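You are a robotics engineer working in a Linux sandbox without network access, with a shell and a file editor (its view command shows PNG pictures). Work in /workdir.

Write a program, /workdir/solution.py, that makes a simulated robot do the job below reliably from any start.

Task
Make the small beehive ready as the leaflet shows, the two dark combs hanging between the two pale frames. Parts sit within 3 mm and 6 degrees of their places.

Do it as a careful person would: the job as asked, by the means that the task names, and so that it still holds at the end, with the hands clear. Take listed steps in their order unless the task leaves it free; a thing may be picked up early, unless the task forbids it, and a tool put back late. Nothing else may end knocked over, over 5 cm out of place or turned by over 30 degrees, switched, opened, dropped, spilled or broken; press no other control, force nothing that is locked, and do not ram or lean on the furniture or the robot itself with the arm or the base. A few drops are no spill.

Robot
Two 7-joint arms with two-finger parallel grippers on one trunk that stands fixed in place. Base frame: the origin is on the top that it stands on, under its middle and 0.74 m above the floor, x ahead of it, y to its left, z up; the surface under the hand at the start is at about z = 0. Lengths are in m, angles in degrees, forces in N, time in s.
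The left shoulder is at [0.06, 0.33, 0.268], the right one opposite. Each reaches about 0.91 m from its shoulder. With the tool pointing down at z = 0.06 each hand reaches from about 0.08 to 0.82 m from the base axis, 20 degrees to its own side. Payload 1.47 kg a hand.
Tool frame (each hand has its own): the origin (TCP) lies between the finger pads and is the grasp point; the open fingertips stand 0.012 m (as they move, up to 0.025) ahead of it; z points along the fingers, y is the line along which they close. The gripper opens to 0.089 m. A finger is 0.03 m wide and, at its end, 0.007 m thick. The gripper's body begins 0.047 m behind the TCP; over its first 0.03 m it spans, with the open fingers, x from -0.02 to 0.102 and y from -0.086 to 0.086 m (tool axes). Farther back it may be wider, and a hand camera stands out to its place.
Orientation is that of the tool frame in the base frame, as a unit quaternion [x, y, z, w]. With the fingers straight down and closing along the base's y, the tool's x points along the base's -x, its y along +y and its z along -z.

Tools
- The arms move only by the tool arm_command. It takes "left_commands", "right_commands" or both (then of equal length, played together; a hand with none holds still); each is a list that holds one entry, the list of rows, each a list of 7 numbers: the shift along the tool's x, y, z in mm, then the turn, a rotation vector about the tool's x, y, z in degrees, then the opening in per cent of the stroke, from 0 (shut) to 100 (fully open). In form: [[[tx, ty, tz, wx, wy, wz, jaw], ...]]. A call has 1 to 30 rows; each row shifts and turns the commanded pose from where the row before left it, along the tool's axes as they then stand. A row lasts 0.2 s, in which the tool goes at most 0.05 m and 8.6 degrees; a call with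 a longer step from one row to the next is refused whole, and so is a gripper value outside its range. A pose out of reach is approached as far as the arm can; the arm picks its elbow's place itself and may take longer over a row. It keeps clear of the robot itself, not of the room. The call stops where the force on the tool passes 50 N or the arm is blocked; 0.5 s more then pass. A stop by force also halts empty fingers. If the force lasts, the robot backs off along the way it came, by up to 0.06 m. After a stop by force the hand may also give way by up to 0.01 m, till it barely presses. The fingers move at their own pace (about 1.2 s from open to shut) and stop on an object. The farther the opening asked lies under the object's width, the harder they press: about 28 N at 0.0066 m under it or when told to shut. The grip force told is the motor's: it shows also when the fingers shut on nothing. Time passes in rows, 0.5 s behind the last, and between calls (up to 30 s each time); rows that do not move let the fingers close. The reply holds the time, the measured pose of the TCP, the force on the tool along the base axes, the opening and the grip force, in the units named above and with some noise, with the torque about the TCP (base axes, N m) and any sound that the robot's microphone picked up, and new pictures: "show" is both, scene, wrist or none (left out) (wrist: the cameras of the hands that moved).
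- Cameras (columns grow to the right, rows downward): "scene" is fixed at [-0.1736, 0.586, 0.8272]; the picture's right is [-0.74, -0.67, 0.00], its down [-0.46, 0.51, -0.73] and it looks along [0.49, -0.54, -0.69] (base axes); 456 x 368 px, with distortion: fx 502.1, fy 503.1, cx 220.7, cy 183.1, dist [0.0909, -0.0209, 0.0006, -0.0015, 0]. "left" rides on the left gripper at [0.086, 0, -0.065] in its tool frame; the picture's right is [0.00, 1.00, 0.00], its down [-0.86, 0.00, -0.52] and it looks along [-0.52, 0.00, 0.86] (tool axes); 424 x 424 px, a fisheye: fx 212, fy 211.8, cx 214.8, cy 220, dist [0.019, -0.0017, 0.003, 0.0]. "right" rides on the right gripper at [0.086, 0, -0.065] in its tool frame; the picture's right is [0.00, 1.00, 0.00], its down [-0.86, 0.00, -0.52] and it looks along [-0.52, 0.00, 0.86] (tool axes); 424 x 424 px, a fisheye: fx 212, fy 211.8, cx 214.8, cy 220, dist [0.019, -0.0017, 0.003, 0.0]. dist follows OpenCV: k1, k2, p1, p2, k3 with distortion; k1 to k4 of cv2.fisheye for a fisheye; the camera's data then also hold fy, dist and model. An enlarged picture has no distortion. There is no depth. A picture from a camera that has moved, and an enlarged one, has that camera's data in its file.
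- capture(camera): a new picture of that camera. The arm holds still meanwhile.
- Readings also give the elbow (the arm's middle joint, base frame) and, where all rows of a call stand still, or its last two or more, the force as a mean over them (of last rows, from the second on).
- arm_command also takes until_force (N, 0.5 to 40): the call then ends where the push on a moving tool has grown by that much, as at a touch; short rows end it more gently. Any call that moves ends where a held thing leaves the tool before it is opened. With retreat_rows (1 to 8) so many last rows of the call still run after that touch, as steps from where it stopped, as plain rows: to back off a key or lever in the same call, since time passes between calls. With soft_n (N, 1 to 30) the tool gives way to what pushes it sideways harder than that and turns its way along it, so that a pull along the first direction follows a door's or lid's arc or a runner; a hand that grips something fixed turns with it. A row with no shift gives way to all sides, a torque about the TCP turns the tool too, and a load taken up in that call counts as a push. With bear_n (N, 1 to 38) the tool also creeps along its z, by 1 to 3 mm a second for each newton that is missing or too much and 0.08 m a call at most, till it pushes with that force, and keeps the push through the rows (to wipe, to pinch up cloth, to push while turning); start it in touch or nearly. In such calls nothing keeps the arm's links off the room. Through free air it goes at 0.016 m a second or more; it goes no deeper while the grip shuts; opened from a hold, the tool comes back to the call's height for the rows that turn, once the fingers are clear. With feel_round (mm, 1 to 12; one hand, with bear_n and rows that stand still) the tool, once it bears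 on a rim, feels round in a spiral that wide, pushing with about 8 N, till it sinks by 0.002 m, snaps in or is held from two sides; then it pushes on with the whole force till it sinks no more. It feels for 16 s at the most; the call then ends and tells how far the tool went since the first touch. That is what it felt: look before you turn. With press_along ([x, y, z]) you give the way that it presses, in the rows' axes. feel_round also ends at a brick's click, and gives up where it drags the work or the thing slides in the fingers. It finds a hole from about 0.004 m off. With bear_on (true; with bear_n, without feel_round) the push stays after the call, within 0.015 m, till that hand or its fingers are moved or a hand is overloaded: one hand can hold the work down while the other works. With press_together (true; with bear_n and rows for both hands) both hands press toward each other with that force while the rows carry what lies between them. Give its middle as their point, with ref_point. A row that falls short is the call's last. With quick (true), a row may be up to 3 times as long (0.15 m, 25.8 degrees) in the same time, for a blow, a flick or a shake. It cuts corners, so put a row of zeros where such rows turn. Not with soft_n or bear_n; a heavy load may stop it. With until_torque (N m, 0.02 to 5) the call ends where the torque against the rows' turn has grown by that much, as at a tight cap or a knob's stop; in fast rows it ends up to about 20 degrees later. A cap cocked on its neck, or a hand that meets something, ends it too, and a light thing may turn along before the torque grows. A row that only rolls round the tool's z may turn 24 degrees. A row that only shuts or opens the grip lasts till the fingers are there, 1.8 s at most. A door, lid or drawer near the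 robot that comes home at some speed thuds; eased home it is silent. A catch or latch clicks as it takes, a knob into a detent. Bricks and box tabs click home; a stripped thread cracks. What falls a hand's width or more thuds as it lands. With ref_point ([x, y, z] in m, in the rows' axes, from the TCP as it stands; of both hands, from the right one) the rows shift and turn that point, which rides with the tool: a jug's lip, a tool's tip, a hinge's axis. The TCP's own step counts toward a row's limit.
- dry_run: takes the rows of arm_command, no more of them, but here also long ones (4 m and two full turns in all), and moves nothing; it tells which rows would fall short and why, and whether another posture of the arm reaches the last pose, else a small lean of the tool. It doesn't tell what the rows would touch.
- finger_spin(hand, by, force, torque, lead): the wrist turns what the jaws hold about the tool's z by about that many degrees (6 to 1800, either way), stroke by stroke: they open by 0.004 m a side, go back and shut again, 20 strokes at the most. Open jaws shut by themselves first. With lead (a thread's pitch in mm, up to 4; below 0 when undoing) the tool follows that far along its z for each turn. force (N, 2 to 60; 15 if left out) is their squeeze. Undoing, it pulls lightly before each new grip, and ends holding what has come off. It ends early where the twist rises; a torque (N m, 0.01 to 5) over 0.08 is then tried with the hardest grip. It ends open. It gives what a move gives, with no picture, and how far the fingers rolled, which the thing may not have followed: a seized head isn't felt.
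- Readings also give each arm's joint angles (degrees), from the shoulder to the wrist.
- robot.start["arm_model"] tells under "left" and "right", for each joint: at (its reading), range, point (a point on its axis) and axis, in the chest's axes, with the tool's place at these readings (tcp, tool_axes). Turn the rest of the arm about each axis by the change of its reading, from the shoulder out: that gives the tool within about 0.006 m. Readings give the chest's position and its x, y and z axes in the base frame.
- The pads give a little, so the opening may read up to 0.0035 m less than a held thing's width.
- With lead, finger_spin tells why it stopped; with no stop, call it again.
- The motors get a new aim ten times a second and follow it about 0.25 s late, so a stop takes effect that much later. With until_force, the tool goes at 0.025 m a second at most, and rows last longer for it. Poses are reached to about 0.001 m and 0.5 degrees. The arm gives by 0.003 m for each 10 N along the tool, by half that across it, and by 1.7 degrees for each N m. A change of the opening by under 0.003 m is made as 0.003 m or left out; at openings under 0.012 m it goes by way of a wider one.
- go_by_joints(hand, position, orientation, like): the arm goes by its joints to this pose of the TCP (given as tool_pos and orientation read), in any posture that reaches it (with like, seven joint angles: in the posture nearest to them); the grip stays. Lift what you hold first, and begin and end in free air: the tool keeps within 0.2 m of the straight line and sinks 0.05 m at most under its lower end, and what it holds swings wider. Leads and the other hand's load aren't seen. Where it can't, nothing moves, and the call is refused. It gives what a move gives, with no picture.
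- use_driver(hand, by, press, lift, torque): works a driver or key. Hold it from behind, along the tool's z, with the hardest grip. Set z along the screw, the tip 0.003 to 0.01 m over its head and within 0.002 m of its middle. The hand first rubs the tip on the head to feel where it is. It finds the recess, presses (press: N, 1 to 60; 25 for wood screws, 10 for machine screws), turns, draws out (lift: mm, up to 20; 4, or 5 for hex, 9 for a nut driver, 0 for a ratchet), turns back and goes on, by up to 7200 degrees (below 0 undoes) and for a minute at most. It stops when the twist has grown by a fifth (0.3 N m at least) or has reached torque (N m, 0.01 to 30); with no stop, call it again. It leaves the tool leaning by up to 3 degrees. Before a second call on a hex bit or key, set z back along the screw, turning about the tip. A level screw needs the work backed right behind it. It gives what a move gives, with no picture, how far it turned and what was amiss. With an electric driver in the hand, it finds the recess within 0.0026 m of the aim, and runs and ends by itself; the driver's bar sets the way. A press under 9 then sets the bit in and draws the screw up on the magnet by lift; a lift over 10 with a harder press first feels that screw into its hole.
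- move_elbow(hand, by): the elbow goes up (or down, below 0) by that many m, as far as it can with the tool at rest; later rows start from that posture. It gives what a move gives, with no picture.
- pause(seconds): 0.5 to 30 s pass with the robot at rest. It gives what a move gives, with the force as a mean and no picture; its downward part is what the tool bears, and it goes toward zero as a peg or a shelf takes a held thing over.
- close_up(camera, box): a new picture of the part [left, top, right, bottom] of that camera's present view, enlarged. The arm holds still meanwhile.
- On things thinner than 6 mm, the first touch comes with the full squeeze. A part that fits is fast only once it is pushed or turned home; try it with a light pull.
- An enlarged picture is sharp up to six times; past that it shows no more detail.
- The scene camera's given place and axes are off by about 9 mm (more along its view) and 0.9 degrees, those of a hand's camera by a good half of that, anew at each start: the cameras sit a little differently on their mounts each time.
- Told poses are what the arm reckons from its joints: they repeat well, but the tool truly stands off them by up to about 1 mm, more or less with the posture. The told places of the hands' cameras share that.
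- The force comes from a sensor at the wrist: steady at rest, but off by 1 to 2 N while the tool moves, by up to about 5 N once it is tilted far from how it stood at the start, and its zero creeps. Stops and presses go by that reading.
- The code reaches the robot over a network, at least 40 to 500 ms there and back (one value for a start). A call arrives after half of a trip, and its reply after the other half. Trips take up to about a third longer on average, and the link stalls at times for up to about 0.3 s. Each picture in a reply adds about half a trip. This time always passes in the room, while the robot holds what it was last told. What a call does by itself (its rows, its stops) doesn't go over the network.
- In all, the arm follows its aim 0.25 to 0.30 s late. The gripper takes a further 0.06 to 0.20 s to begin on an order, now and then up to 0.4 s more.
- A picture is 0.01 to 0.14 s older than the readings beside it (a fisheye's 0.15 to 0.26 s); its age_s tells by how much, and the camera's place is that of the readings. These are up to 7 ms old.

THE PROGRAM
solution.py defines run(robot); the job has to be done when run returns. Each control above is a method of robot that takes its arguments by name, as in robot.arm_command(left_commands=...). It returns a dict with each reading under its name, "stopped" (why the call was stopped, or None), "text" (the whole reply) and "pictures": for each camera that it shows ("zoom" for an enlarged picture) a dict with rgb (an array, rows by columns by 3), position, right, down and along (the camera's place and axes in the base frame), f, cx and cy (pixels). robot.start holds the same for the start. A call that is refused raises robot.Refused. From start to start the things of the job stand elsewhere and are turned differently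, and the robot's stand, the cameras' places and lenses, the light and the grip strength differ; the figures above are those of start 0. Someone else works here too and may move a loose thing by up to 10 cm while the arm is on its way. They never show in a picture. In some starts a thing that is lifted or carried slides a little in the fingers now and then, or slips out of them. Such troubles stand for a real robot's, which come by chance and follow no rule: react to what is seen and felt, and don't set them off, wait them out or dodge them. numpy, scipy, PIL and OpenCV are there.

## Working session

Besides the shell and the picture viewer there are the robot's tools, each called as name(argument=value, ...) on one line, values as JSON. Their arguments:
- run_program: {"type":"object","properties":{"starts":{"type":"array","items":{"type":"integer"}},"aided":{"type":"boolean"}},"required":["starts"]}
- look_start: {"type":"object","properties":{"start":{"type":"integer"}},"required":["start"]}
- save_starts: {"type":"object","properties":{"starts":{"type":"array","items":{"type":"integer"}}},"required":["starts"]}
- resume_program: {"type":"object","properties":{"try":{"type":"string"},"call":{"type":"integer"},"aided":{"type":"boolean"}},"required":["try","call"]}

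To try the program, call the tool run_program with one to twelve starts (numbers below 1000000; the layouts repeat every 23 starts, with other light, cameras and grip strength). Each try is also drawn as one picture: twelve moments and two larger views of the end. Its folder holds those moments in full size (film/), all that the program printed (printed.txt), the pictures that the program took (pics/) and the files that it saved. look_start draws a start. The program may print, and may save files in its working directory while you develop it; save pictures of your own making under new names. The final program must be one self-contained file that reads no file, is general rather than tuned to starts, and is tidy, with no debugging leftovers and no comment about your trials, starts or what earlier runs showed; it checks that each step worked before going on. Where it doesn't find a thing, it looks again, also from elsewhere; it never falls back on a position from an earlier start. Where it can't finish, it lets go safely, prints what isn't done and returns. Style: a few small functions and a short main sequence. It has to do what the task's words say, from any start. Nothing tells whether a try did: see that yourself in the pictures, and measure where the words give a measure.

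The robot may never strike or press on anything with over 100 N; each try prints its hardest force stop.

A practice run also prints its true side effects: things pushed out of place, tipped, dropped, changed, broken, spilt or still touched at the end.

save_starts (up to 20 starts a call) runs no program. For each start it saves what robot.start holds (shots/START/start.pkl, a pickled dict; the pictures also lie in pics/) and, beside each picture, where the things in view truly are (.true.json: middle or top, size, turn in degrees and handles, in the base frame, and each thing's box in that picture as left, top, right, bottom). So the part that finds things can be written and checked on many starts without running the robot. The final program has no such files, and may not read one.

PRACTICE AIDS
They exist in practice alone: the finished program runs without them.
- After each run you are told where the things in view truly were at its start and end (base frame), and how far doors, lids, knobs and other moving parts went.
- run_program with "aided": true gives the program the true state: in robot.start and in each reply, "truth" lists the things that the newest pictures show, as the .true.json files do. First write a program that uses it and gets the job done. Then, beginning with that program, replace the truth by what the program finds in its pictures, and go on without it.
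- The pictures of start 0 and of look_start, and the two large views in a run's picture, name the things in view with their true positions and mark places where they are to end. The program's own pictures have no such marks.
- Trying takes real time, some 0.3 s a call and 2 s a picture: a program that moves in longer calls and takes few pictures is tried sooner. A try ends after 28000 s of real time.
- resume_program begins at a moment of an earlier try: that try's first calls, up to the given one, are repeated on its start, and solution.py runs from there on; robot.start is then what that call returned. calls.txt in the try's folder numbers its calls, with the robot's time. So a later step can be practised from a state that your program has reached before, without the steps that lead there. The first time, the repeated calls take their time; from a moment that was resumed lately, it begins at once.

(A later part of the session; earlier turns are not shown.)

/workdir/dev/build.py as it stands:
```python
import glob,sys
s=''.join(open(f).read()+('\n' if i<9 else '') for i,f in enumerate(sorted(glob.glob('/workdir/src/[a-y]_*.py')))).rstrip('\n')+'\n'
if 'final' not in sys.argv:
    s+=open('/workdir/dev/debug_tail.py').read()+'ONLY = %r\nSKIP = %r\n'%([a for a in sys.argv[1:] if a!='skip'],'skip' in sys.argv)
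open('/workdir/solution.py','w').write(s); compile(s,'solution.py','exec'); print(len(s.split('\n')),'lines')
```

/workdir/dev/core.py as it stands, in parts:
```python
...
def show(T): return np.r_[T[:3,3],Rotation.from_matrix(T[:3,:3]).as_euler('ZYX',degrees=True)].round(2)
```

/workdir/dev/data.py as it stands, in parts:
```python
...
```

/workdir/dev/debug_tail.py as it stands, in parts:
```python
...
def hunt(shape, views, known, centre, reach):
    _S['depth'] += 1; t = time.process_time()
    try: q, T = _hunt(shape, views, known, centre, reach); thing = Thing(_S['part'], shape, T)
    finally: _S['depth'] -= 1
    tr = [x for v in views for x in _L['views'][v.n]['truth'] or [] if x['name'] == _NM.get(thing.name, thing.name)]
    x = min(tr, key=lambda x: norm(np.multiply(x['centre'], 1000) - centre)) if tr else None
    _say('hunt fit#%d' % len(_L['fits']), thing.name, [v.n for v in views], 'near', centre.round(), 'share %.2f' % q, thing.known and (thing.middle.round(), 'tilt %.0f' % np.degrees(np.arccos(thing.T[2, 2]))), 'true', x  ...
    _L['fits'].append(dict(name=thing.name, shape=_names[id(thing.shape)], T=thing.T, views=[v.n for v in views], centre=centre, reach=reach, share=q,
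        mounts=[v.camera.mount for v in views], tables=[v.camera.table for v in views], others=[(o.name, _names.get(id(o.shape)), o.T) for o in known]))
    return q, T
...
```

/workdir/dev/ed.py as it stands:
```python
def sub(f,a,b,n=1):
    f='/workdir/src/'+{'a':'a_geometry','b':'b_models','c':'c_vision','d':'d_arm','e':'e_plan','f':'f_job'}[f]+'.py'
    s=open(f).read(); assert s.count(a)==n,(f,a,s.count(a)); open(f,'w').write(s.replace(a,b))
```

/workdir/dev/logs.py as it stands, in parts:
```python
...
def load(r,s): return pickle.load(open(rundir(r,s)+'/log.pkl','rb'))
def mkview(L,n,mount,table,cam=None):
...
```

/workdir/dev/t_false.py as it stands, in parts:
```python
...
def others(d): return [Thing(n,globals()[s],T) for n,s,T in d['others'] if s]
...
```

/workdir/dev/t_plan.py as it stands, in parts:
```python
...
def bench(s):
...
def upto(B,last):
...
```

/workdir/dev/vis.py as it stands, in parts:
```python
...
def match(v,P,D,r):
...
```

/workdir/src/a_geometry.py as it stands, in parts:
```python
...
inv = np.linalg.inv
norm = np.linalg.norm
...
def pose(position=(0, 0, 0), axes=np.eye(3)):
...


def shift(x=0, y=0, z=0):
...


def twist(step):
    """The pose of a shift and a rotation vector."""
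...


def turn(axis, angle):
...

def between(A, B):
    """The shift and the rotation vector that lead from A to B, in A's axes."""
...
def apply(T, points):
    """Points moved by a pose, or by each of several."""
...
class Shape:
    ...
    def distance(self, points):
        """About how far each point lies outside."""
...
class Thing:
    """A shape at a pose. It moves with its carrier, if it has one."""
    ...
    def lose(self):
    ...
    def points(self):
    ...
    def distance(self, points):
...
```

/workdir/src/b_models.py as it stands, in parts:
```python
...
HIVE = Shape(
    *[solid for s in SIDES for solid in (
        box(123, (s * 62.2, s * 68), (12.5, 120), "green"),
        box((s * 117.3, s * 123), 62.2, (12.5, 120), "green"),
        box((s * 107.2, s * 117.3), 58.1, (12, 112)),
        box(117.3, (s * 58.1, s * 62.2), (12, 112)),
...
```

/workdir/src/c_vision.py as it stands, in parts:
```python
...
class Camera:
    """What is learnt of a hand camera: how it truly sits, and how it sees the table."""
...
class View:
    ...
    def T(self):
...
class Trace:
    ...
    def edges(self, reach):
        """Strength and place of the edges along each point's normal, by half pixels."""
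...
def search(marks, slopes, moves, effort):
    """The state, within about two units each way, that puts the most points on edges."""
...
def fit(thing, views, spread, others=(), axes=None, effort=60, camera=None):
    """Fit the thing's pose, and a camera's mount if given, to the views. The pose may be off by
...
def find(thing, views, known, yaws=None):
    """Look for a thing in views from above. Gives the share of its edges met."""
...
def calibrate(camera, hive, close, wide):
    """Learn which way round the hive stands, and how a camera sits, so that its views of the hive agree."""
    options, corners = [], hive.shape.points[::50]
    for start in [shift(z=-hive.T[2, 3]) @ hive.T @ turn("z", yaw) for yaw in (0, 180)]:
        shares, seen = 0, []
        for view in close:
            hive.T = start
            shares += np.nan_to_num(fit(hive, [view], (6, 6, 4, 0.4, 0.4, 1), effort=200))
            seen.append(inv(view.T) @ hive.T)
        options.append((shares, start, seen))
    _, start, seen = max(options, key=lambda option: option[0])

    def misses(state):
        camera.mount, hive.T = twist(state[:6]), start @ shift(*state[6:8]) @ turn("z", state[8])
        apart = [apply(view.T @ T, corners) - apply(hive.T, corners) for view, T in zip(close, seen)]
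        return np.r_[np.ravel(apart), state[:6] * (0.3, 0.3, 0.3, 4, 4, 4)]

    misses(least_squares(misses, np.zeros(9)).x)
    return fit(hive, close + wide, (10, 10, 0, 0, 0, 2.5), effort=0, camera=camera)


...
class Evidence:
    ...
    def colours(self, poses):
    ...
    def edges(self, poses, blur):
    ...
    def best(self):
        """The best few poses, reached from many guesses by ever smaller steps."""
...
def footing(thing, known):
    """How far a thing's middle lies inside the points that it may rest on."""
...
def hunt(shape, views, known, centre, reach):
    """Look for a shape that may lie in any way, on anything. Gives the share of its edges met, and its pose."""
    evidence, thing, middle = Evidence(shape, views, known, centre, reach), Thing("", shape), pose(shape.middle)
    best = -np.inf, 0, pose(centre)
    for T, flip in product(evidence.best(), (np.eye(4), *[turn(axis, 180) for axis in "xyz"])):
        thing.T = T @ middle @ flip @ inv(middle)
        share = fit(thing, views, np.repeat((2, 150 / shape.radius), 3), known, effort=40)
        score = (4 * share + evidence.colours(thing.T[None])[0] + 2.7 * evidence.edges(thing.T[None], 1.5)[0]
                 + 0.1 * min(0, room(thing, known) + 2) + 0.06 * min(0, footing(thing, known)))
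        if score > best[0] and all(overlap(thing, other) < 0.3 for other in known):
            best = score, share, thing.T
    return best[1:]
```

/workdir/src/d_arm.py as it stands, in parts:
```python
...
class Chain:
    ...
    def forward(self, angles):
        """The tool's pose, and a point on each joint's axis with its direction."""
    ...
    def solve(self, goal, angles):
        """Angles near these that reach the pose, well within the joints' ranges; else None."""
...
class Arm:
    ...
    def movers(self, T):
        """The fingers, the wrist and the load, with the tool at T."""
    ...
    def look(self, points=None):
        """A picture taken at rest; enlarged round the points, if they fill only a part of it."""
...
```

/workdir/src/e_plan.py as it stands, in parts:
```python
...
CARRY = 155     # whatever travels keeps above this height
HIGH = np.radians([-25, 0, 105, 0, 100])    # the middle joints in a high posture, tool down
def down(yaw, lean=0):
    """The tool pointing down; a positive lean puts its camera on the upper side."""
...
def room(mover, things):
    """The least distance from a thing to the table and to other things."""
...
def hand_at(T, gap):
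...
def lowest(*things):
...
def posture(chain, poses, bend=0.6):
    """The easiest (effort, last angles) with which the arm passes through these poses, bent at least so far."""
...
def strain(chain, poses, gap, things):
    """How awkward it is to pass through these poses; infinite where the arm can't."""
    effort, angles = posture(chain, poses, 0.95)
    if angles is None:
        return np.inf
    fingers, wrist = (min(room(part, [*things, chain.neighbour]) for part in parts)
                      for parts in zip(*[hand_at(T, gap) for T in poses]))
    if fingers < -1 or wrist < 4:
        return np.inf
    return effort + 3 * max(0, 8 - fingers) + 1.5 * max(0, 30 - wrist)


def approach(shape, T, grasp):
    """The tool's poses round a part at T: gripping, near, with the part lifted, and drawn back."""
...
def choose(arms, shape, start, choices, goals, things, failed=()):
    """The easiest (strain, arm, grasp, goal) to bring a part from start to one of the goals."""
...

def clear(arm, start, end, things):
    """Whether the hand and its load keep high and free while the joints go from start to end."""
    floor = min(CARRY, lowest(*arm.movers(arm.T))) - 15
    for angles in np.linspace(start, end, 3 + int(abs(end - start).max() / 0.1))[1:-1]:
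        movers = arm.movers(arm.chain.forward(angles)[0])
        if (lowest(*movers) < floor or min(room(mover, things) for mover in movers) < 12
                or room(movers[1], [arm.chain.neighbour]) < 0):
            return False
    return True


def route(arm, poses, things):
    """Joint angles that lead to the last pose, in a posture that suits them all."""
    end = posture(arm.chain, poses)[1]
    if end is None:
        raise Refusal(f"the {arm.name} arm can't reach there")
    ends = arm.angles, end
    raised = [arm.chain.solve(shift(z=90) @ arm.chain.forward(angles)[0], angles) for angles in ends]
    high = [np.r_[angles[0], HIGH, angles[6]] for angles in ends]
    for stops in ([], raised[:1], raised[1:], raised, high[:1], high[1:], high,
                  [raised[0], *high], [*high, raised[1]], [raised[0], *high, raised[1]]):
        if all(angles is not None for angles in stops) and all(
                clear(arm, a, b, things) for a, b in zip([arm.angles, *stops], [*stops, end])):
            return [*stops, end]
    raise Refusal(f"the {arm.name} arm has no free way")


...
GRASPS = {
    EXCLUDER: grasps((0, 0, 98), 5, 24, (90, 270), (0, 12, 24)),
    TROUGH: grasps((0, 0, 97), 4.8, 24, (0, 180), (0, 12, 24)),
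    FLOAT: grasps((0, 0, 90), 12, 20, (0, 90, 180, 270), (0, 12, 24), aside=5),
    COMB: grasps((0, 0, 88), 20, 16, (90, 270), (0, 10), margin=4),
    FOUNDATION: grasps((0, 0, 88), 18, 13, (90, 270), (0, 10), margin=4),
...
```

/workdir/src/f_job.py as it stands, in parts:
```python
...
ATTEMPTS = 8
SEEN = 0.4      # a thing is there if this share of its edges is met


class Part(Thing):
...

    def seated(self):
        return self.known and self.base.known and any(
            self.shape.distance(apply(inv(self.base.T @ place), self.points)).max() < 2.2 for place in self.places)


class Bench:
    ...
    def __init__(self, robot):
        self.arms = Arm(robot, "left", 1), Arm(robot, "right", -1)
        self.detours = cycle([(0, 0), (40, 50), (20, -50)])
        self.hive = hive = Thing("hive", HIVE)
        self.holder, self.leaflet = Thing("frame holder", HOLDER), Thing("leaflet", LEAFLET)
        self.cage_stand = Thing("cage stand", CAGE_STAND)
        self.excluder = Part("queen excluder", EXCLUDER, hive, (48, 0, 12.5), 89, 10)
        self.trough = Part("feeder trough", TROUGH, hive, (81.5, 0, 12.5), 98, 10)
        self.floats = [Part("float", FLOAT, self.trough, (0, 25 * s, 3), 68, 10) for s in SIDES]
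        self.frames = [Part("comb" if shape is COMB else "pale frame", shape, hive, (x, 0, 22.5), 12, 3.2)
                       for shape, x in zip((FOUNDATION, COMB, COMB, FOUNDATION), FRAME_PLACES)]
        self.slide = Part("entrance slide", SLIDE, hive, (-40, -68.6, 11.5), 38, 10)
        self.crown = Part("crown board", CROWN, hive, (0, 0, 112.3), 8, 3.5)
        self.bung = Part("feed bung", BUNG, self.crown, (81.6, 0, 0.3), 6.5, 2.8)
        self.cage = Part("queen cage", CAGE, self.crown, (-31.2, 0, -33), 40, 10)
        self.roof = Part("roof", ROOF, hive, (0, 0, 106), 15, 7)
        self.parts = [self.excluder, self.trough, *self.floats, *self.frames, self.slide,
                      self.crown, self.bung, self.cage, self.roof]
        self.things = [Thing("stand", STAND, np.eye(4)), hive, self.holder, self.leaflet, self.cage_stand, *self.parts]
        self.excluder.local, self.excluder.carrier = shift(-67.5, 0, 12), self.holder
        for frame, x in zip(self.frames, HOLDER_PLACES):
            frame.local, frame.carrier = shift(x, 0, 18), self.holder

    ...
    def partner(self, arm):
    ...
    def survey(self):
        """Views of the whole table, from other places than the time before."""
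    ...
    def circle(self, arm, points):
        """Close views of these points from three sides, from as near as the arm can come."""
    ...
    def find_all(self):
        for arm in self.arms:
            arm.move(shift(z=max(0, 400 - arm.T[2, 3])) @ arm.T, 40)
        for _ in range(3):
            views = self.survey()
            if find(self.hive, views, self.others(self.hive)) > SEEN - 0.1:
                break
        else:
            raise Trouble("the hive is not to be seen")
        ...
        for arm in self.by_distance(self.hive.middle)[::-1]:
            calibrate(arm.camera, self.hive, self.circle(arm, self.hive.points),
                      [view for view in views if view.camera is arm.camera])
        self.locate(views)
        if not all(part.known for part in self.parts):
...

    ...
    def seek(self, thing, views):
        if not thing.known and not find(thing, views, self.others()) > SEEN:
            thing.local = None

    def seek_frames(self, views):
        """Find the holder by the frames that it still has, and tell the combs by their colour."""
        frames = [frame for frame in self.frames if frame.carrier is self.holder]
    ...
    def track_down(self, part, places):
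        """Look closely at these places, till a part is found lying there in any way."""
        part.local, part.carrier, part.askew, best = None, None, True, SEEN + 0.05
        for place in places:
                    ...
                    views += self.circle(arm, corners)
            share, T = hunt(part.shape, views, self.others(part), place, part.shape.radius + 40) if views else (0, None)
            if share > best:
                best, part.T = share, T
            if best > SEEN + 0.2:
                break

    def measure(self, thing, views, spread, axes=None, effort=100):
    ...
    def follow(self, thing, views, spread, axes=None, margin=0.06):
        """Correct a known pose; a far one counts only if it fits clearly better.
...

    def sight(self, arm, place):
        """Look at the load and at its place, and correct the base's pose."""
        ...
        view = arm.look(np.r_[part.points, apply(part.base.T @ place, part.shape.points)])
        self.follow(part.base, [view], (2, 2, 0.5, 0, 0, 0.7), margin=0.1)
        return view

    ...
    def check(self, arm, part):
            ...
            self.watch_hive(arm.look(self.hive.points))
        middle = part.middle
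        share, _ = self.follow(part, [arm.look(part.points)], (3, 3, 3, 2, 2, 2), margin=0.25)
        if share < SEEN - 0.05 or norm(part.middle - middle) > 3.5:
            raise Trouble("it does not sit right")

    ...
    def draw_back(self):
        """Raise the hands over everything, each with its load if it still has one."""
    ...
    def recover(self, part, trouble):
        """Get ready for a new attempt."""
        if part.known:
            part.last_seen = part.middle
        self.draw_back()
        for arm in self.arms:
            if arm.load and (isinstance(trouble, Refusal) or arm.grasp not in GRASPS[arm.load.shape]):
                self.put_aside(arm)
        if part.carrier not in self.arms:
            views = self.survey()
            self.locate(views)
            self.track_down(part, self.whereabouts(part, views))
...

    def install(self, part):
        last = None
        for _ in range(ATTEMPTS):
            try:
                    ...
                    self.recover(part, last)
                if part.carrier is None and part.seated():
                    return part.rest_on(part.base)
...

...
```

```bash
cd /workdir/dev; cat > t_cal2.py <<'E'
from logs import *
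import time
def cal(camera, hive, close, wide, spread, effort, passes):
    corners = hive.shape.points[::50]
    for n in range(passes):
        options=[]
        for start in [shift(z=-hive.T[2, 3]) @ hive.T @ turn("z", yaw) for yaw in (0, 180)]:
            shares, seen = 0, []
            for view in close:
                hive.T = start
                shares += np.nan_to_num(fit(hive, [view], spread, effort=effort))
                seen.append(inv(view.T) @ hive.T)
            options.append((shares, start, seen))
        _, start, seen = max(options, key=lambda option: option[0])
        def misses(state):
            camera.mount, hive.T = twist(state[:6]), start @ shift(*state[6:8]) @ turn("z", state[8])
            apart = [apply(view.T @ T, corners) - apply(hive.T, corners) for view, T in zip(close, seen)]
            return np.r_[np.ravel(apart), state[:6] * (0.3, 0.3, 0.3, 4, 4, 4)]
        misses(least_squares(misses, np.zeros(9)).x)
        q=fit(hive, close + wide, (10, 10, 0, 0, 0, 2.5), effort=0, camera=camera)
        yield q
V={'old':((6,6,4,.4,.4,1),200,2),'z9':((7,7,9,.4,.4,1),300,2)}
rng=np.random.default_rng(int(sys.argv[1]))
for r,s in [(33,s) for s in range(100,112)]+[(27,40)]:
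    L=load(r,s); k=int(sys.argv[1]); arm=('left','right')[k]
    f=[f for f in L['fits'][:20] if len(f['views'])>4 and L['views'][f['views'][0]]['arm']==arm][0]
    ref=f['mounts'][0]
    for z in (-1,1):
      E=twist(np.r_[rng.normal(0,4.5,2),z*rng.uniform(13,22),rng.normal(0,.5,3)])
      if s==106 and k==1: ref=E=np.eye(4)
      T0=f['T']@shift(*rng.normal(0,2.5,2))@turn('z',rng.normal(0,.7)+180*rng.integers(2))
      print(s,arm,'%.2f'%f['share'],between(np.eye(4),E)[:3].round(),end=' ')
      for name,p in V.items():
        cam=Camera(); cam.table=f['tables'][0]; W=[mkview(L,n,0,0,cam) for n in f['views']]
        for v in W: v.told=v.told@ref@inv(E)
        h=Thing('hive',HIVE,T0); t=time.time(); print('|',name,end=' ')
        for q in cal(cam,h,[v for v in W if v.fisheye is None],[v for v in W if v.fisheye is not None],*p):
            print('%.2f %4.1f%s'%(q,norm(between(E,cam.mount)[:3]),' F'[int(abs(between(h.T,f['T'])[5])>90)]),end=' ')
      print('%.0fs'%(time.time()-t),flush=True)
E
time ./two t_cal2.py
```

```text
100 left 0.70 [  1.  -1. -13.] | old 0.70  0.0  0.70  0.0  | z9 0.70  0.0  0.70  0.0  8s
100 left 0.70 [-3.  0. 21.] | old 0.41 13.3  0.70  0.0  | z9 0.70  0.0  0.70  0.0  9s
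100 right 0.75 [  2.   4. -14.] | old 0.65  0.7  0.75  0.0  | z9 0.75  0.0  0.75  0.0  8s
100 right 0.75 [ 0.  2. 16.] | old 0.75  0.0  0.75  0.0  | z9 0.75  0.0  0.75  0.0  7s
101 left 0.72 [  5.  -1. -14.] | old 0.72  0.0  0.72  0.1  | z9 0.71  0.0  0.71  0.0  9s
101 left 0.72 [ 1. -5. 17.] | old 0.56  6.6  0.72  0.0  | z9 0.72  0.0  0.72  0.0  7s
101 right 0.68 [ -1.   0. -16.] | old 0.60  1.9  0.60  2.1  | z9 0.60  2.0  0.60  2.1  8s
101 right 0.68 [ 1. 10. 19.] | old 0.46  7.6  0.68  0.0  | z9 0.67  0.0  0.68  0.0  7s
102 left 0.74 [  4.   7. -18.] | old 0.45  8.2  0.74  0.0  | z9 0.74  0.0  0.74  0.0  6s
102 left 0.74 [ 8.  6. 20.] | old 0.40 10.6  0.74  0.0  | z9 0.74  0.0  0.74  0.0  7s
102 right 0.72 [  1.   0. -21.] | old 0.48  7.4  0.72  0.2  | z9 0.72  0.1  0.72  0.1  6s
102 right 0.72 [ 3.  4. 20.] | old 0.36  9.7  0.72  0.0  | z9 0.72  0.0  0.72  0.0  7s
103 left 0.74 [  3.  -5. -13.] | old 0.66  2.6  0.66  2.6  | z9 0.66  2.5  0.66  2.5  6s
103 left 0.74 [ 6.  3. 14.] | old 0.74  0.0  0.74  0.0  | z9 0.74  0.0  0.74  0.0  6s
103 right 0.71 [ -0.  -6. -15.] | old 0.71  0.2  0.71  0.1  | z9 0.71  0.2  0.70  0.2  6s
103 right 0.71 [ 3. -7. 14.] | old 0.67  0.4  0.71  0.1  | z9 0.71  0.1  0.71  0.1  6s
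104 left 0.71 [ -3.   4. -20.] | old 0.42  8.8  0.71  0.0  | z9 0.71  0.0  0.71  0.0  7s
104 left 0.71 [ 3.  6. 21.] | old 0.44 12.2  0.71  0.0  | z9 0.71  0.0  0.71  0.0  7s
104 right 0.70 [ -2.  -7. -21.] | old 0.48  8.3  0.70  0.0  | z9 0.70  0.0  0.70  0.0  7s
104 right 0.70 [-3. -0. 16.] | old 0.70  0.0  0.70  0.0  | z9 0.70  0.0  0.70  0.0  7s
105 left 0.68 [  5.   1. -20.] | old 0.45  8.7  0.68  0.1  | z9 0.68  0.1  0.68  0.0  7s
105 left 0.68 [-6. -3. 20.] | old 0.36 16.1  0.68  0.0  | z9 0.68  0.0  0.68  0.0  7s
105 right 0.69 [ 2. -4. 22.] | old 0.42 16.8  0.68  0.0  | z9 0.69  0.1  0.69  0.1  7s
105 right 0.69 [-10.  -1. -16.] | old 0.69  0.2  0.69  0.1  | z9 0.69  0.1  0.68  0.1  7s
106 left 0.71 [  3.  -3. -21.] | old 0.48  5.0  0.71  0.0  | z9 0.71  0.0  0.71  0.0  7s
106 left 0.71 [-1. -3. 14.] | old 0.71  0.0  0.71  0.0  | z9 0.71  0.0  0.71  0.0  7s
106 right 0.45 [0. 0. 0.] | old 0.50 12.1  0.73 19.0  | z9 0.73 19.1  0.73 19.1  7s
106 right 0.45 [0. 0. 0.] | old 0.54 13.8  0.73 19.1  | z9 0.73 19.1  0.73 19.0  7s
107 left 0.68 [  2.   6. -19.] | old 0.41 11.6  0.68  0.1  | z9 0.68  0.1  0.68  0.1  6s
107 left 0.68 [ 2.  2. 20.] | old 0.41 10.3  0.68  0.1  | z9 0.68  0.0  0.68  0.0  7s
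107 right 0.70 [  1.  -1. -18.] | old 0.55  5.8  0.70  0.0  | z9 0.70  0.0  0.70  0.0  7s
107 right 0.70 [-0.  2. 16.] | old 0.70  0.1  0.70  0.1  | z9 0.70  0.1  0.70  0.1  7s
108 left 0.73 [  0.  -4. -21.] | old 0.55  6.7  0.74  0.1  | z9 0.74  0.1  0.74  0.1  7s
108 left 0.73 [-1. -2. 15.] | old 0.73  0.3  0.74  0.0  | z9 0.74  0.0  0.74  0.0  7s
108 right 0.73 [ -5.  -4. -17.] | old 0.50  3.9  0.73  0.0  | z9 0.73  0.0  0.73  0.0  7s
108 right 0.73 [-3.  1. 21.] | old 0.36 16.8  0.73  0.1  | z9 0.73  0.0  0.73  0.0  7s
109 left 0.70 [  5.   0. -20.] | old 0.45  9.6  0.70  0.0  | z9 0.70  0.0  0.70  0.0  6s
109 left 0.70 [-1. -5. 15.] | old 0.49  4.7  0.70  0.1  | z9 0.70  0.1  0.70  0.1  7s
109 right 0.69 [  0.  -0. -13.] | old 0.69  0.0  0.69  0.0  | z9 0.69  0.0  0.69  0.0  7s
109 right 0.69 [ 1. -4. 22.] | old 0.41 16.9  0.69  0.0  | z9 0.69  0.0  0.68  0.0  7s
110 left 0.78 [ -2.  -9. -22.] | old 0.57  2.2  0.78  0.0  | z9 0.78  0.0  0.78  0.0  7s
110 left 0.78 [ 3. -3. 18.] | old 0.78  0.0  0.78  0.0  | z9 0.78  0.0  0.78  0.0  7s
110 right 0.76 [  1.  -2. -17.] | old 0.76  0.0  0.77  0.0  | z9 0.77  0.0  0.76  0.0  7s
110 right 0.76 [-5.  8. 20.] | old 0.47  8.5  0.76  0.0  | z9 0.56  3.3  0.76  0.0  7s
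111 left 0.73 [ -2.   6. -17.] | old 0.55  5.9  0.73  0.0  | z9 0.73  0.1  0.73  0.1  7s
111 left 0.73 [-4. 14. 19.] | old 0.38 15.2  0.73  0.1  | z9 0.47  6.2  0.73  0.0  7s
111 right 0.72 [ -4.  -1. -18.] | old 0.52  5.8  0.72  0.1  | z9 0.72  0.1  0.72  0.1  7s
111 right 0.72 [-2.  0. 14.] | old 0.72  0.0  0.72  0.1  | z9 0.72  0.0  0.72  0.0  7s
40 left 0.47 [ -1.  -2. -14.] | old 0.44 11.8  0.43 15.7  | z9 0.44 11.8  0.43 15.7  0s
40 left 0.47 [ -4. -14.  20.] | old 0.33 24.9F 0.34 21.6F | z9 0.33 24.9F 0.34 21.6F 0s
40 right 0.52 [  2.  -5. -22.] | old 0.43  9.7F 0.67  0.1F | z9 0.67  0.2F 0.67  0.1F 7s
40 right 0.52 [ 3. -3. 18.] | old 0.50  9.3F 0.67  0.1F | z9 0.67  0.1F 0.67  0.1F 7s
real	5m8.685s
user	8m29.080s
sys	1m6.833s
```

```bash
cd /workdir/dev; ./lg 33 110 1375 1437 | cut -c1-150; cat > /tmp/t.py <<'E'
import glob,re,numpy as np,collections
np.set_printoptions(linewidth=200,suppress=True,precision=1)
M=collections.defaultdict(list)
for f in sorted(glob.glob('/workdir/runs/0[23]*/log.txt')):
    if int(f.split('/')[3][:3])<25: continue
    for l in open(f):
        m=re.search(r' done ([a-z ]+) \[([^\]]*)\]',l)
        if m: M[m[1]].append((f.split('/')[3],np.array(list(map(float,m[2].split())))))
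for k,v in M.items():
    A=np.array([x[1] for x in v]); print(k,len(A),'mean',A.mean(0),'sd',A.std(0),'max',abs(A).max(0))
for n,e in M['crown board']:
    if abs(e[2])>1 or abs(e[3:]).max()>.8: print(n,e)
for n,e in M['roof']:
    if abs(e[2])>1.5 or abs(e[3:]).max()>1: print('roof',n,e)
E
./py /tmp/t.py
```

```text
1382.5 r ar 1 [5.2 -496.5 279.9 -13.2 -0.1 179.8] gap 24.1 F [-1.4 0.5 -1.1] 
1385.2 r go 0 [1.7 -532.1 182.3 -96.7 12. -179.8] gap 24.1 F [-1. 0.4 -1.2] [-102 -41 -2 158 -3 76 -6] 
1389.2 r ar 6 [6.7 -508.9 76.9 -96.7 12.2 179.9] gap 24.1 F [-1.1 0.4 -1.3] 
1392.6 r ar 1 [6.3 -504.9 61.2 -96.5 12.2 180.] gap 24.1 F [-1.2 0.3 -1.1] 
1393.6 r ar 1 [6. -506.4 60.7 -96.7 12.2 179.9] gap 24.1 F [-1.1 0.4 -1.3] 
1394.6 r ar 1 [6.8 -505.7 60.9 -96.5 12.2 180.] gap 24.1 F [-1.2 0.4 -1.3] 
1397.2 r ar 9 4 [7.2 -500.7 36.9 -96.2 12.3 179.9] gap 24.1 F [-1. 0.5 -1.2] 
1398.6 r ar 1 [7.2 -500.8 37. -96.2 12.3 179.9] gap 16.1 F [-1.3 0.4 -1.1] 
1400.6 r ar 6 [6.7 -499.9 61.1 -96.2 12.1 -179.9] gap 16.1 F [-1.3 0.2 -2.4] 
1403.6 r ar 11 [8.2 -499.3 191.8 -96.2 12.2 180.] gap 16.1 F [-1.1 0.4 -2.4] 
1405.8 r go 0 [249.8 -492.2 198.1 -96.8 6.8 -179.6] gap 16.1 F [-1.2 0.7 -2.1] [-44 -41 -1 156 5 69 50] 
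1408.1 SLIP crown board by [0.5 -0.7 6.] tilt 1 dyaw -0 z 173
1408.1 r go 0 [364.6 -216.3 204.1 -98.8 12.1 -179.9] gap 16.1 F [-1.2 0.4 -2.2] [15 -31 -1 151 13 56 106] 
1411.5 r ar 1 [354.4 -226.3 192.2 -99.4 12.4 179.8] gap 16.1 F [-1.2 0.5 -2.3] 
1415.2 r ar 1 [354.2 -226. 191.7 -98.7 11.3 -179.8] gap 16.1 F [-1.4 0.6 -2.2] 
1417.0 r ar 5 5 [354.8 -225.7 171. -98.7 11.3 -179.8] gap 16.1 F [-1.2 0.3 -2.] 
1420.8 r ar 1 [353.9 -225.6 166.9 -99.3 10.9 179.9] gap 16.1 F [-1. 0.5 -2.1] 
1421.8 r ar 1 [353.6 -226.3 165.9 -99.3 11.7 179.9] gap 16.1 F [-1.1 0.2 -2.2] 
1422.8 r ar 1 [353.5 -225.9 166.7 -98.7 11.3 -179.7] gap 16.1 F [-1.3 0.5 -2.1] 
1423.8 r ar 1 [353.9 -225.9 166.2 -99.4 11.3 179.6] gap 16.1 F [-1.1 0.4 -2.2] 
1425.8 r ar 6 3 [354.3 -225.7 159.3 -99.4 11.3 179.6] gap 16.1 F [-0.4 0.5 -0.5] 
1426.8 r ar 1 5 [354. -226. 158.3 -99.4 11.3 179.6] gap 16.1 F [-0.5 0.7 -0.4] 
1428.2 r ar 15 3 [354.1 -226.1 157.6 -99.4 11.3 179.6] gap 16.1 F [-0.6 0.6 -0.4] STOP row 3 (right hand): touch
1429.6 r ar 1 [354.1 -226.1 157.6 -99.4 11.3 179.6] gap 24.5 F [-1.2 0.5 -0.8] 
1431.4 r ar 5 [353.2 -231.5 181. -99.4 11.3 179.8] gap 24.5 F [-1.2 0.4 -1.2] 
1433.0 r ar 4 [351.7 -242.4 239.7 -99.4 11.3 179.8] gap 24.5 F [-1.1 0.4 -1.1] 
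1436.4 done crown board [-1.1 0.3 3.2 0.4 2.1 -0.1]
1436.4 ===== feed bung [272.5 -751. -0.1 -1.6 0. 0.]
1436.4 -- pick right feed bung grasp(w36 c0)
queen excluder 53 mean [-0.   0.1 -0.7  0.1  0.   0. ] sd [1.1 0.8 0.3 0.4 0.5 0.2] max [2.6 1.6 1.2 0.8 1.1 0.4]
feeder trough 52 mean [-0.  -0.1 -0.3 -0.   0.   0. ] sd [0.7 0.4 0.5 0.2 0.3 0.3] max [1.7 1.1 1.3 0.6 1.4 0.7]
float 102 mean [-0.1 -0.   0.9  0.1 -0.1  0. ] sd [0.8 0.7 0.7 0.4 0.4 0.2] max [2.  2.  3.1 1.6 1.3 0.7]
pale frame 97 mean [-0.  -0.1 -0.1 -0.1  0.  -0. ] sd [0.3 0.6 0.7 0.4 0.2 0.2] max [1.4 1.2 1.5 1.1 0.6 0.7]
comb 97 mean [ 0.   0.1 -0.1  0.1  0.1 -0.1] sd [0.4 0.6 0.4 0.4 0.3 0.3] max [1.4 1.6 1.2 0.8 1.  0.9]
entrance slide 45 mean [ 0.2 -0.2  0.1  0.8  0.  -0.1] sd [0.5 0.7 0.7 0.8 0.3 0.6] max [1.4 2.1 2.  4.3 0.9 1.3]
crown board 45 mean [-0.   0.2  0.   0.  -0.  -0. ] sd [0.6 0.5 0.7 0.2 0.4 0.2] max [1.3 1.3 3.2 0.4 2.1 0.4]
feed bung 43 mean [-0.1 -0.2 -0.9 -0.   0.   0.1] sd [0.5 0.7 0.6 0.3 0.3 0.3] max [1.7 3.5 2.6 0.7 0.8 1.7]
queen cage 41 mean [-0.2 -0.1 -0.9  0.1 -0.   0. ] sd [0.9 1.  0.5 0.2 0.2 0.1] max [2.6 2.8 2.  0.8 0.5 0.3]
roof 40 mean [ 0.1  0.5  0.4  0.2 -0.1 -0. ] sd [0.7 0.7 0.6 0.3 0.3 0.1] max [1.8 2.2 1.4 1.  0.7 0.4]
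025_start6 [-0.6  0.4  1.1 -0.1 -0.4 -0.2]
027_start31 [ 0.3  0.3 -1.2  0.4 -0.1  0.2]
027_start33 [-0.6 -0.1 -1.1  0.1 -0.4 -0.3]
033_start110 [-1.1  0.3  3.2  0.4  2.1 -0.1]
```

```bash
cd /workdir/dev; cat t_plan.py; ./lg 33 110 400 425 | cut -c1-150;  ./lg 33 110 762 800 | cut -c1-150
```

```text
from core import *
from data import truth
import pickle,time,sys
st=pickle.load(open('/workdir/shots/0/start.pkl','rb'))
class R: start=st
SH={'hive box':'hive','frame holder':'holder','hive roof':'roof','crown board':'crown','leaflet':'leaflet','feeder trough':'trough','entrance slide':'slide','queen cage':'cage','feed bung':'bung','cage holder':'cage_stand','queen excluder':'excluder'}
def bench(s):
    B=Bench(R); [setattr(p,'carrier',None) for p in B.parts]; L={'cork float':list(B.floats),'comb frame':B.frames[1:3],'foundation frame':B.frames[::3]}
    for t in truth(s):
        th=getattr(B,SH[t['name']]) if t['name'] in SH else L[t['name']].pop() if t['name'] in L else None
        if th: th.T=shift(t['centre'][0]*1000,t['centre'][1]*1000,max(0,t["foot_top_z"][0])*1000*(th is not B.slide))@turn('z',t['yaw'])@(shift(0,14.5) if th is B.hive else th.shape.rests[s==20 and th is B.slide])
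    return B
def upto(B,last):
    for p in B.parts[:B.parts.index(last)]: p.T=p.base.T@p.places[0]
if __name__=='__main__':
  for s in map(int,sys.argv[1:] or range(23)):
    B=bench(s); upto(B,B.slide); t0=time.time()
    c,g,e,a,k,T=choose_handover(B.arms,B.slide.T,B.hive.T@B.slide.places[0],B.others(B.slide))
    print(s,round(c,1) ,*((g.name,SIDE_EDGES.index(e),e.cost,GRASPS[SLIDE].index(k),show(T)) if g else ()),round(time.time()-t0,1),flush=True)
 401.9 r ar 1 [419.3 -232.3 230.9 -8.9 -0. 179.9] gap 4.9 F [-0.4 0.1 -1.1] 
 405.3 r ar 13 3 [418.9 -232.4 212.9 -8.9 -0. 179.9] gap 4.9 F [-0.5 0.1 -1.2] 
 409.5 r ar 17 5 [418.8 -232.8 132.4 -8.9 -0. 179.9] gap 4.9 F [-0.3 0.1 -1.1] 
 411.7 r ar 14 3 [419.4 -232.9 128.7 -8.9 -0. 179.9] gap 4.9 F [-0.3 0. 0.3] STOP row 7 (right hand): touch
 413.1 r ar 1 [418.8 -233.2 128.9 -8.9 -0. 179.9] gap 14.0 F [-0.5 0.2 -0.3] 
 414.9 r ar 5 [419. -232.9 152.7 -8.9 -0. 179.9] gap 14.0 F [-0.4 0.2 -0.4] 
 416.4 r ar 3 [419.2 -232.2 213.2 -8.9 0.1 179.9] gap 14.0 F [-0.3 0.1 -0.6] 
 419.9 done feeder trough [-0.4 0.6 -0.8 0.1 -0.1 0.2]
 419.9 ===== float [84.8 -39.8 1.2 3.5 0. 0.]
 419.9 -- pick right float grasp(w12 c0)
 422.9 r ar 1 [419.1 -232.2 212.9 -8.9 0.2 179.8] gap 19.9 F [-0.2 0.2 -0.5] 
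 422.9 TROUBLE the right arm has no free way
 424.7 r ar 1 [419.1 -232.2 212.9 -8.9 0.2 179.8] gap 25.9 F [-0.2 0.1 -0.5] 
 762.0 -- pick left float grasp(w12 c24)
 772.9 r go 0 [68.8 -42.6 369.9 -175. 0.1 -180.] gap 25.9 F [-0.8 -0.1 -0.7] [86 -36 1 126 1 91 -98] 
 776.3 r go 0 [439.4 -299.5 401.1 92.8 -0.1 179.9] gap 25.9 F [-0.8 0.2 -0.7] [4 -17 0 106 0 91 -88] 
 779.0 r go 0 [149.3 -799.7 400.2 0.2 -0.1 179.8] gap 25.9 F [-1. 0.1 -0.8] [-64 2 -16 87 0 92 -80] 
 781.0 l ar 1 [150.5 799.8 400. -0.1 0. 180.] gap 19.9 F [0.4 0.3 0.4] 
 783.4 l go 0 [500. 325.9 288.2 -91.3 -13.6 176.5] gap 19.9 F [0.4 0. 0.] [-2 -4 -4 111 13 78 -101] 
 785.7 l go 0 [127.2 -37.8 183.7 -176.5 -24.1 179.9] gap 19.9 F [0.4 0.3 0.4] [65 -10 2 136 26 65 -123] 
 789.0 l ar 3 [106.4 -39.1 135.4 -176.4 -24.3 -180.] gap 19.9 F [0.3 0.7 0.5] 
 792.6 l ar 1 [100.1 -40.1 120. -176.3 -23.4 -180.] gap 19.9 F [0.3 0.3 0.2] 
 793.6 l ar 1 [100.5 -39.8 120. -176.3 -24.2 -180.] gap 19.9 F [0.2 0.5 0.1] 
 796.2 l ar 9 4 [90.5 -39.3 98.4 -176.3 -24. -180.] gap 19.9 F [0.7 0.3 0.7] 
 797.6 l ar 1 [90.6 -39.4 98.5 -176.3 -24. -180.] gap 11.9 F [0.6 0.2 0.7] 
 799.8 l ar 7 [90.7 -39.6 122.1 -176.3 -24. -180.] gap 11.9 F [-0.1 0.7 0.1] 
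```

```bash
cd /workdir/dev; cat > /tmp/t.py <<'E'
from t_plan import *
B=bench(18); upto(B,B.floats[0]); p=min(B.floats,key=lambda f:abs(f.T[1,3]+41)); print(show(p.T))
p.T=shift(84.8,-39.8,1.2)@turn('z',3.5)
things=B.others(p)
c,arm,g,_=choose(B.arms,p.shape,p.T,GRASPS[p.shape],p.goals,things); print(c,arm.name,show(p.T@g.T))
arm.angles=np.radians([-64,2,-15,86,0,92,-80]); arm.T=arm.chain.forward(arm.angles)[0]; arm.gap=20
other=B.partner(arm); other.hand=hand_at(shift(150,800,400)@down(180),20)
poses=approach(p.shape,p.T,g); end=posture(arm.chain,poses)[1]; print(np.degrees(end).round(),show(poses[-1]))
things=[*B.others(),*other.hand]
ends=arm.angles,end
raised = [arm.chain.solve(shift(z=90) @ arm.chain.forward(angles)[0], angles) for angles in ends]
high = [np.r_[angles[0], HIGH, angles[6]] for angles in ends]
for a,b in ((raised[1],end),(high[1],raised[1]),(high[1],end),(high[0],high[1])):
    print('--')
    for angles in np.linspace(a,b,6):
        T=arm.chain.forward(angles)[0]; m=arm.movers(T); print(show(T),round(lowest(*m)),[(round(room(x,things)),min(things,key=lambda t:room(x,[t])).name) for x in m],round(room(m[1],[arm.chain.neighbour])))
E
./py /tmp/t.py
```

```text
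[ 84. -41.   0. -86.   0.   0.]
63.59619022430158 right [  84.8   -39.8    96.12 -176.5     0.   -180.  ]
[ 85. -33.   0. 155.   0.  58. -98.] [  84.8   -39.8   179.99 -176.5     0.   -180.  ]
--
[  84.81  -39.71  269.33 -176.5     0.    179.99] 244 [(30, 'stand'), (9, 'stand')] 331
[  84.99  -37.52  251.17 -176.5     0.    180.  ] 226 [(30, 'stand'), (6, 'stand')] 313
[  85.09  -36.44  233.07 -176.5     0.    180.  ] 208 [(30, 'stand'), (5, 'stand')] 295
[  85.08  -36.47  215.11 -176.5     0.    180.  ] 190 [(30, 'stand'), (5, 'stand')] 277
[  84.99  -37.59  197.35 -176.5     0.    180.  ] 172 [(30, 'stand'), (6, 'stand')] 259
[  84.8   -39.8   179.85 -176.5     0.    180.  ] 155 [(30, 'stand'), (9, 'stand')] 242
--
[  87.57   -7.64  444.88 -176.5     0.   -180.  ] 420 [(420, 'stand'), (507, 'stand')] 507
[  87.45   -9.01  411.99 -176.5     0.   -180.  ] 387 [(387, 'stand'), (474, 'stand')] 474
[  87.12  -12.87  377.74 -176.5     0.    180.  ] 353 [(30, 'stand'), (440, 'stand')] 440
[  86.56  -19.26  342.38 -176.5     0.    180.  ] 317 [(30, 'stand'), (404, 'stand')] 404
[  85.79  -28.21  306.16 -176.5     0.    180.  ] 281 [(30, 'stand'), (18, 'stand')] 368
[  84.81  -39.71  269.33 -176.5     0.    179.99] 244 [(30, 'stand'), (9, 'stand')] 331
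--
[  87.57   -7.64  444.88 -176.5     0.   -180.  ] 420 [(420, 'stand'), (507, 'stand')] 507
[  88.27    0.53  393.88 -176.5     0.   -180.  ] 369 [(30, 'stand'), (456, 'stand')] 456
[  88.34    1.5   340.79 -176.5     0.   -180.  ] 316 [(30, 'stand'), (403, 'stand')] 403
[  87.79   -4.91  286.68 -176.5     0.   -180.  ] 262 [(30, 'stand'), (-1, 'stand')] 349
[  86.6   -18.71  232.67 -176.5     0.    180.  ] 208 [(30, 'stand'), (-12, 'stand')] 295
[  84.8   -39.8   179.85 -176.5     0.    180.  ] 155 [(30, 'stand'), (9, 'stand')] 242
--
[ 201.76 -620.81  444.88   15.99    0.   -180.  ] 420 [(420, 'stand'), (507, 'stand')] 507
[ 327.62 -511.79  444.88   49.49    0.   -180.  ] 420 [(420, 'stand'), (507, 'stand')] 507
[ 382.59 -354.61  444.88   82.99    0.   -180.  ] 420 [(420, 'stand'), (507, 'stand')] 507
[ 352.11 -190.91  444.88  116.5     0.   -180.  ] 420 [(420, 'stand'), (507, 'stand')] 507
[ 244.25  -64.05  444.88  150.      0.   -180.  ] 420 [(420, 'stand'), (507, 'stand')] 507
[  87.57   -7.64  444.88 -176.5     0.   -180.  ] 420 [(420, 'stand'), (507, 'stand')] 507
```

```bash
cd /workdir/dev; cp /tmp/false.pkl false.pkl; cat > /tmp/t.py <<'E'
from core import *
import pickle
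res=pickle.load(open('false.pkl','rb'))
for cap,ov in ((99,.3),(3,.3),(2.5,.3),(3,.15)):
    def sc(f): return -9 if f[5]>ov or not np.isfinite(f).all() else 4*min(f[0],cap*f[2])+f[1]+2.7*f[2]+.1*f[3]+.06*f[4]
    tr=[];fa=[];ok=0
    for k,s,true,C,c,tilt in res:
        f,T=max(C,key=lambda x:sc(x[0]))
        if true:
            th=Thing('',globals()[s],T); ok+=norm(th.middle-c)<4.5 and abs(np.degrees(np.arccos(T[2,2]))-tilt)<9; tr.append(sc(f))
        else: fa.append(sc(f))
    print(cap,ov,ok,np.sort(tr)[:8],np.sort(fa)[::-1][:14])
E
./py /tmp/t.py
```

```text
99 0.3 35 [3.57 3.57 3.84 3.88 3.91 3.97 4.03 4.04] [4.97 4.37 4.19 3.95 3.72 3.66 3.6  3.53 3.33 3.22 3.19 3.11 3.09 2.93]
3 0.3 35 [3.57 3.57 3.84 3.88 3.91 3.95 3.97 4.03] [4.97 4.37 3.95 3.72 3.33 3.29 3.22 3.19 3.11 3.09 3.03 2.86 2.76 2.64]
2.5 0.3 35 [3.48 3.57 3.57 3.84 3.88 3.91 3.97 4.03] [4.97 4.37 3.95 3.5  3.33 3.22 3.19 3.13 3.11 3.09 2.76 2.64 2.63 2.61]
3 0.15 35 [3.57 3.57 3.84 3.88 3.91 3.95 3.97 4.03] [4.97 4.37 3.95 3.72 3.28 3.22 3.19 3.11 3.11 3.03 2.9  2.86 2.76 2.64]
```

```bash
cd /workdir/dev; cat > /tmp/t.py <<'E'
import glob,re,numpy as np,collections
np.set_printoptions(linewidth=200,suppress=True,precision=1)
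M=collections.defaultdict(list)
EN={'crown board':8,'roof':15,'feed bung':6.5,'comb':12,'pale frame':12,'queen cage':40,'entrance slide':38,'feeder trough':98,'queen excluder':89,'float':68}
for f in sorted(glob.glob('/workdir/runs/0[23]*/log.txt')):
    if int(f.split('/')[3][:3])<25: continue
    mv=[]
    for l in open(f):
        m=re.match(r'\s*\S+\s+[lr] ar (\d+) (\S*) \[([^\]]*)\] gap (\S+)',l)
        if m: mv.append((int(m[1]),m[2],float(m[3].split()[2]),float(m[4]),l))
        m=re.search(r' done ([a-z ]+) \[([^\]]*)\]',l)
        if m and len(mv)>6:
            i=len(mv)-4; j=i
            while j>0 and (mv[j][1] or mv[j][0]>1): j-=1
            while j>0 and mv[j+1][1]!='3': j+=1
            M[m[1]].append(EN[m[1]]+4-(mv[j][2]-mv[i][2])); mv=[]
for k,v in M.items():
    v=np.sort(v); print(k,len(v),v[:3],np.median(v).round(1),v[-8:])
E
./py /tmp/t.py
```

```text
Traceback (most recent call last):
  File "/tmp/t.py", line 15, in <module>
    while j>0 and mv[j+1][1]!='3': j+=1
                  ~~^^^^^
IndexError: list index out of range
```

```bash
cd /workdir/dev; sed -i 's/while j>0 and mv\[j+1\]\[1\]!=.3.: j+=1/while 0<j<i and mv[j+1][1]!="3": j+=1/' /tmp/t.py; ./py /tmp/t.py
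```

```text
queen excluder 53 [-1.7 -1.4 -1.3] -0.2 [0.4 0.4 1.3 2.6 2.8 3.  3.2 4.5]
feeder trough 52 [-0.9 -0.8 -0.8] 0.3 [0.8 0.8 0.8 0.9 1.  1.2 1.3 1.6]
float 102 [-0.2  0.1  0.1] 1.3 [2.3 2.5 2.6 2.6 2.7 2.7 3.1 3.1]
pale frame 97 [0.6 1.1 2. ] 4.7 [6.9 6.9 6.9 7.  7.3 7.4 7.7 7.9]
comb 97 [-1.9 -1.7 -1.7] -0.4 [6.1 6.1 6.2 6.4 6.8 7.1 7.2 7.8]
entrance slide 45 [-0.5  0.2  0.2] 38.3 [39.7 39.8 40.  40.1 40.7 42.  42.  42. ]
crown board 45 [-1.  -0.9 -0.5] 0.2 [0.8 0.8 1.  1.1 1.2 1.4 1.5 3.4]
feed bung 43 [-2.2 -1.7 -1.4] -0.4 [0.1 0.1 0.2 0.2 0.3 0.3 0.4 2.5]
queen cage 41 [-1.9 -1.1 -0.8] 0.3 [0.9 0.9 0.9 1.2 1.3 1.3 1.8 2.2]
roof 40 [0.  0.2 0.2] 1.1 [2.  2.1 2.2 2.2 2.4 2.4 2.4 2.6]
```

```bash
cd /workdir/dev; cat > /tmp/e.py <<'E'
from ed import sub
sub('c','(6, 6, 4, 0.4, 0.4, 1), effort=200))','(7, 7, 9, 0.4, 0.4, 1), effort=300))')
sub('f','''            calibrate(arm.camera, self.hive, self.circle(arm, self.hive.points),
                      [view for view in views if view.camera is arm.camera])
''','''            close, wide = self.circle(arm, self.hive.points), [view for view in views if view.camera is arm.camera]
            for passes in range(1, 5):
                if calibrate(arm.camera, self.hive, close, wide) > SEEN + 0.2 and passes > 1:
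                    break
''')
sub('c','''    """Look for a shape that may lie in any way, on anything. Gives the share of its edges met, and its pose."""''',
'''    """Look for a shape that may lie in any way, on anything. Gives the score and the pose of the best find."""''')
sub('c','''    best = -np.inf, 0, pose(centre)
''','''    best = -np.inf, pose(centre)
''')
sub('c','''        score = (4 * share + evidence.colours(thing.T[None])[0] + 2.7 * evidence.edges(thing.T[None], 1.5)[0]
                 + 0.1 * min(0, room(thing, known) + 2) + 0.06 * min(0, footing(thing, known)))
''','''        (colours,), (edges,) = evidence.colours(thing.T[None]), evidence.edges(thing.T[None], 1.5)
        score = (4 * min(share, 3 * edges) + colours + 2.7 * edges
                 + 0.1 * min(0, room(thing, known) + 2) + 0.06 * min(0, footing(thing, known)))
''')
sub('c','''            best = score, share, thing.T
    return best[1:]''','''            best = score, thing.T
    return best''')
sub('f','''SEEN = 0.4      # a thing is there if this share of its edges is met
''','''SEEN = 0.4      # a thing is there if this share of its edges is met
LIKELY, SURE = 3.1, 3.8     # scores of a hunt
''')
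sub('f','''None, None, True, SEEN + 0.05''','''None, None, True, LIKELY''')
sub('f','''            share, T = hunt(part.shape, views, self.others(part), place, part.shape.radius + 40) if views else (0, None)
            if share > best:
                best, part.T = share, T
            if best > SEEN + 0.2:
                break
''','''            if not views:
                continue
            if part.base.known:
                self.watch_base(part, views)
            score, T = hunt(part.shape, views, self.others(part), place, part.shape.radius + 40)
            if score > best:
                best, part.T = score, T
            if best > SURE:
                break
''')
sub('f','''    def sight(self, arm, place):''','''    def watch_base(self, part, views):
        self.follow(part.base, views, (2, 2, 0.5, 0, 0, 0.7), margin=0.1)

    def sight(self, arm, place):''')
sub('f','''        self.follow(part.base, [view], (2, 2, 0.5, 0, 0, 0.7), margin=0.1)
        return view''','''        self.watch_base(part, [view])
        return view''')
sub('f','(0, 0, 112.3), 8, 3.5)','(0, 0, 112.3), 8, 2.2)')
sub('f','(0, 0, 106), 15, 7)','(0, 0, 106), 15, 4.5)')
sub('f','''        middle = part.middle
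        share, _ = self.follow(part, [arm.look(part.points)], (3, 3, 3, 2, 2, 2), margin=0.25)
        if share < SEEN - 0.05 or norm(part.middle - middle) > 3.5:''','''        middle, points = part.middle, part.points
        share, _ = self.follow(part, [arm.look(points)], (3, 3, 3, 2, 2, 2), margin=0.25)
        if share < SEEN - 0.05 or norm(part.middle - middle) > 3.5 or (part.points - points)[:, 2].max() > 5:''')
sub('f','''    def seated(self):
        return self.known and self.base.known and any(
            self.shape.distance(apply(inv(self.base.T @ place), self.points)).max() < 2.2 for place in self.places)
''','''    def seated(self, tolerance):
        return self.known and self.base.known and any(
            self.shape.distance(apply(inv(self.base.T @ place), self.points)).max() < tolerance
            for place in self.places)
''')
sub('f','''        for _ in range(ATTEMPTS):''','''        for attempt in range(ATTEMPTS):''')
sub('f','part.seated():','part.seated(2 + 0.3 * attempt):')
sub('f','''        if part.known:
            part.last_seen = part.middle
        self.draw_back()
''','''        self.draw_back()
''')
sub('f','''        if part.carrier not in self.arms:
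            views = self.survey()
''','''        if isinstance(trouble, Refusal) and part.known:
            return
        if part.carrier not in self.arms:
            if part.known:
                part.last_seen = part.middle
            views = self.survey()
''')
sub('f','''        if not thing.known and not find(thing, views, self.others()) > SEEN:
            thing.local = None
''','''        if not thing.known and not find(thing, views, self.others()) > SEEN:
            if thing.known and thing.last_seen is None:     # a poor match is still a place to look at
                thing.lose()
            thing.local = None
''')
sub('e','''def clear(arm, start, end, things):
    """Whether the hand and its load keep high and free while the joints go from start to end."""
    floor = min(CARRY, lowest(*arm.movers(arm.T))) - 15
    for angles in np.linspace(start, end, 3 + int(abs(end - start).max() / 0.1))[1:-1]:
        movers = arm.movers(arm.chain.forward(angles)[0])
        if (lowest(*movers) < floor or min(room(mover, things) for mover in movers) < 12
                or room(movers[1], [arm.chain.neighbour]) < 0):
            return False
    return True
''','''def leeway(arm, angles, things):
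    return min(room(mover, things) for mover in arm.movers(arm.chain.forward(angles)[0]))


def clear(arm, start, end, things, margin):
    """Whether the hand and its load keep high and free while the joints go from start to end."""
    floor = min(CARRY, lowest(*arm.movers(arm.T))) - 15
    for angles in np.linspace(start, end, 3 + int(abs(end - start).max() / 0.1))[1:-1]:
        movers = arm.movers(arm.chain.forward(angles)[0])
        if (lowest(*movers) < floor or leeway(arm, angles, things) < margin
                or room(movers[1], [arm.chain.neighbour]) < 0):
            return False
    return True
''')
sub('e','''    for stops in ([], raised[:1], raised[1:], raised, high[:1], high[1:], high,
                  [raised[0], *high], [*high, raised[1]], [raised[0], *high, raised[1]]):
        if all(angles is not None for angles in stops) and all(
                clear(arm, a, b, things) for a, b in zip([arm.angles, *stops], [*stops, end])):''','''    margins = 12, max(2, min(leeway(arm, angles, things) for angles in ends) - 5)
    for margin, stops in product(margins, ([], raised[:1], raised[1:], raised, high[:1], high[1:], high,
                                           [raised[0], *high], [*high, raised[1]], [raised[0], *high, raised[1]])):
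        if all(angles is not None for angles in stops) and all(
                clear(arm, a, b, things, margin) for a, b in zip([arm.angles, *stops], [*stops, end])):''')
sub('e','''    return effort + 3 * max(0, 8 - fingers) + 1.5 * max(0, 30 - wrist)''','''    return effort + 3 * max(0, 8 - fingers) + 1.5 * max(0, 30 - wrist) + 5 * max(0, 16 - wrist)''')
E
./py /tmp/e.py; grep -n "def hunt" -A22 ../src/c_vision.py; sed -i "s/'share %.2f' % q, thing.known and/'score %.2f' % q, thing.known and/" debug_tail.py; python3 build.py
```

```text
467:def hunt(shape, views, known, centre, reach):
468-    """Look for a shape that may lie in any way, on anything. Gives the score and the pose of the best find."""
469-    evidence, thing, middle = Evidence(shape, views, known, centre, reach), Thing("", shape), pose(shape.middle)
470-    best = -np.inf, pose(centre)
471-    for T, flip in product(evidence.best(), (np.eye(4), *[turn(axis, 180) for axis in "xyz"])):
472-        thing.T = T @ middle @ flip @ inv(middle)
473-        share = fit(thing, views, np.repeat((2, 150 / shape.radius), 3), known, effort=40)
474-        (colours,), (edges,) = evidence.colours(thing.T[None]), evidence.edges(thing.T[None], 1.5)
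475-        score = (4 * min(share, 3 * edges) + colours + 2.7 * edges
476-                 + 0.1 * min(0, room(thing, known) + 2) + 0.06 * min(0, footing(thing, known)))
477-        if score > best[0] and all(overlap(thing, other) < 0.3 for other in known):
478-            best = score, thing.T
479-    return best
1806 lines
```

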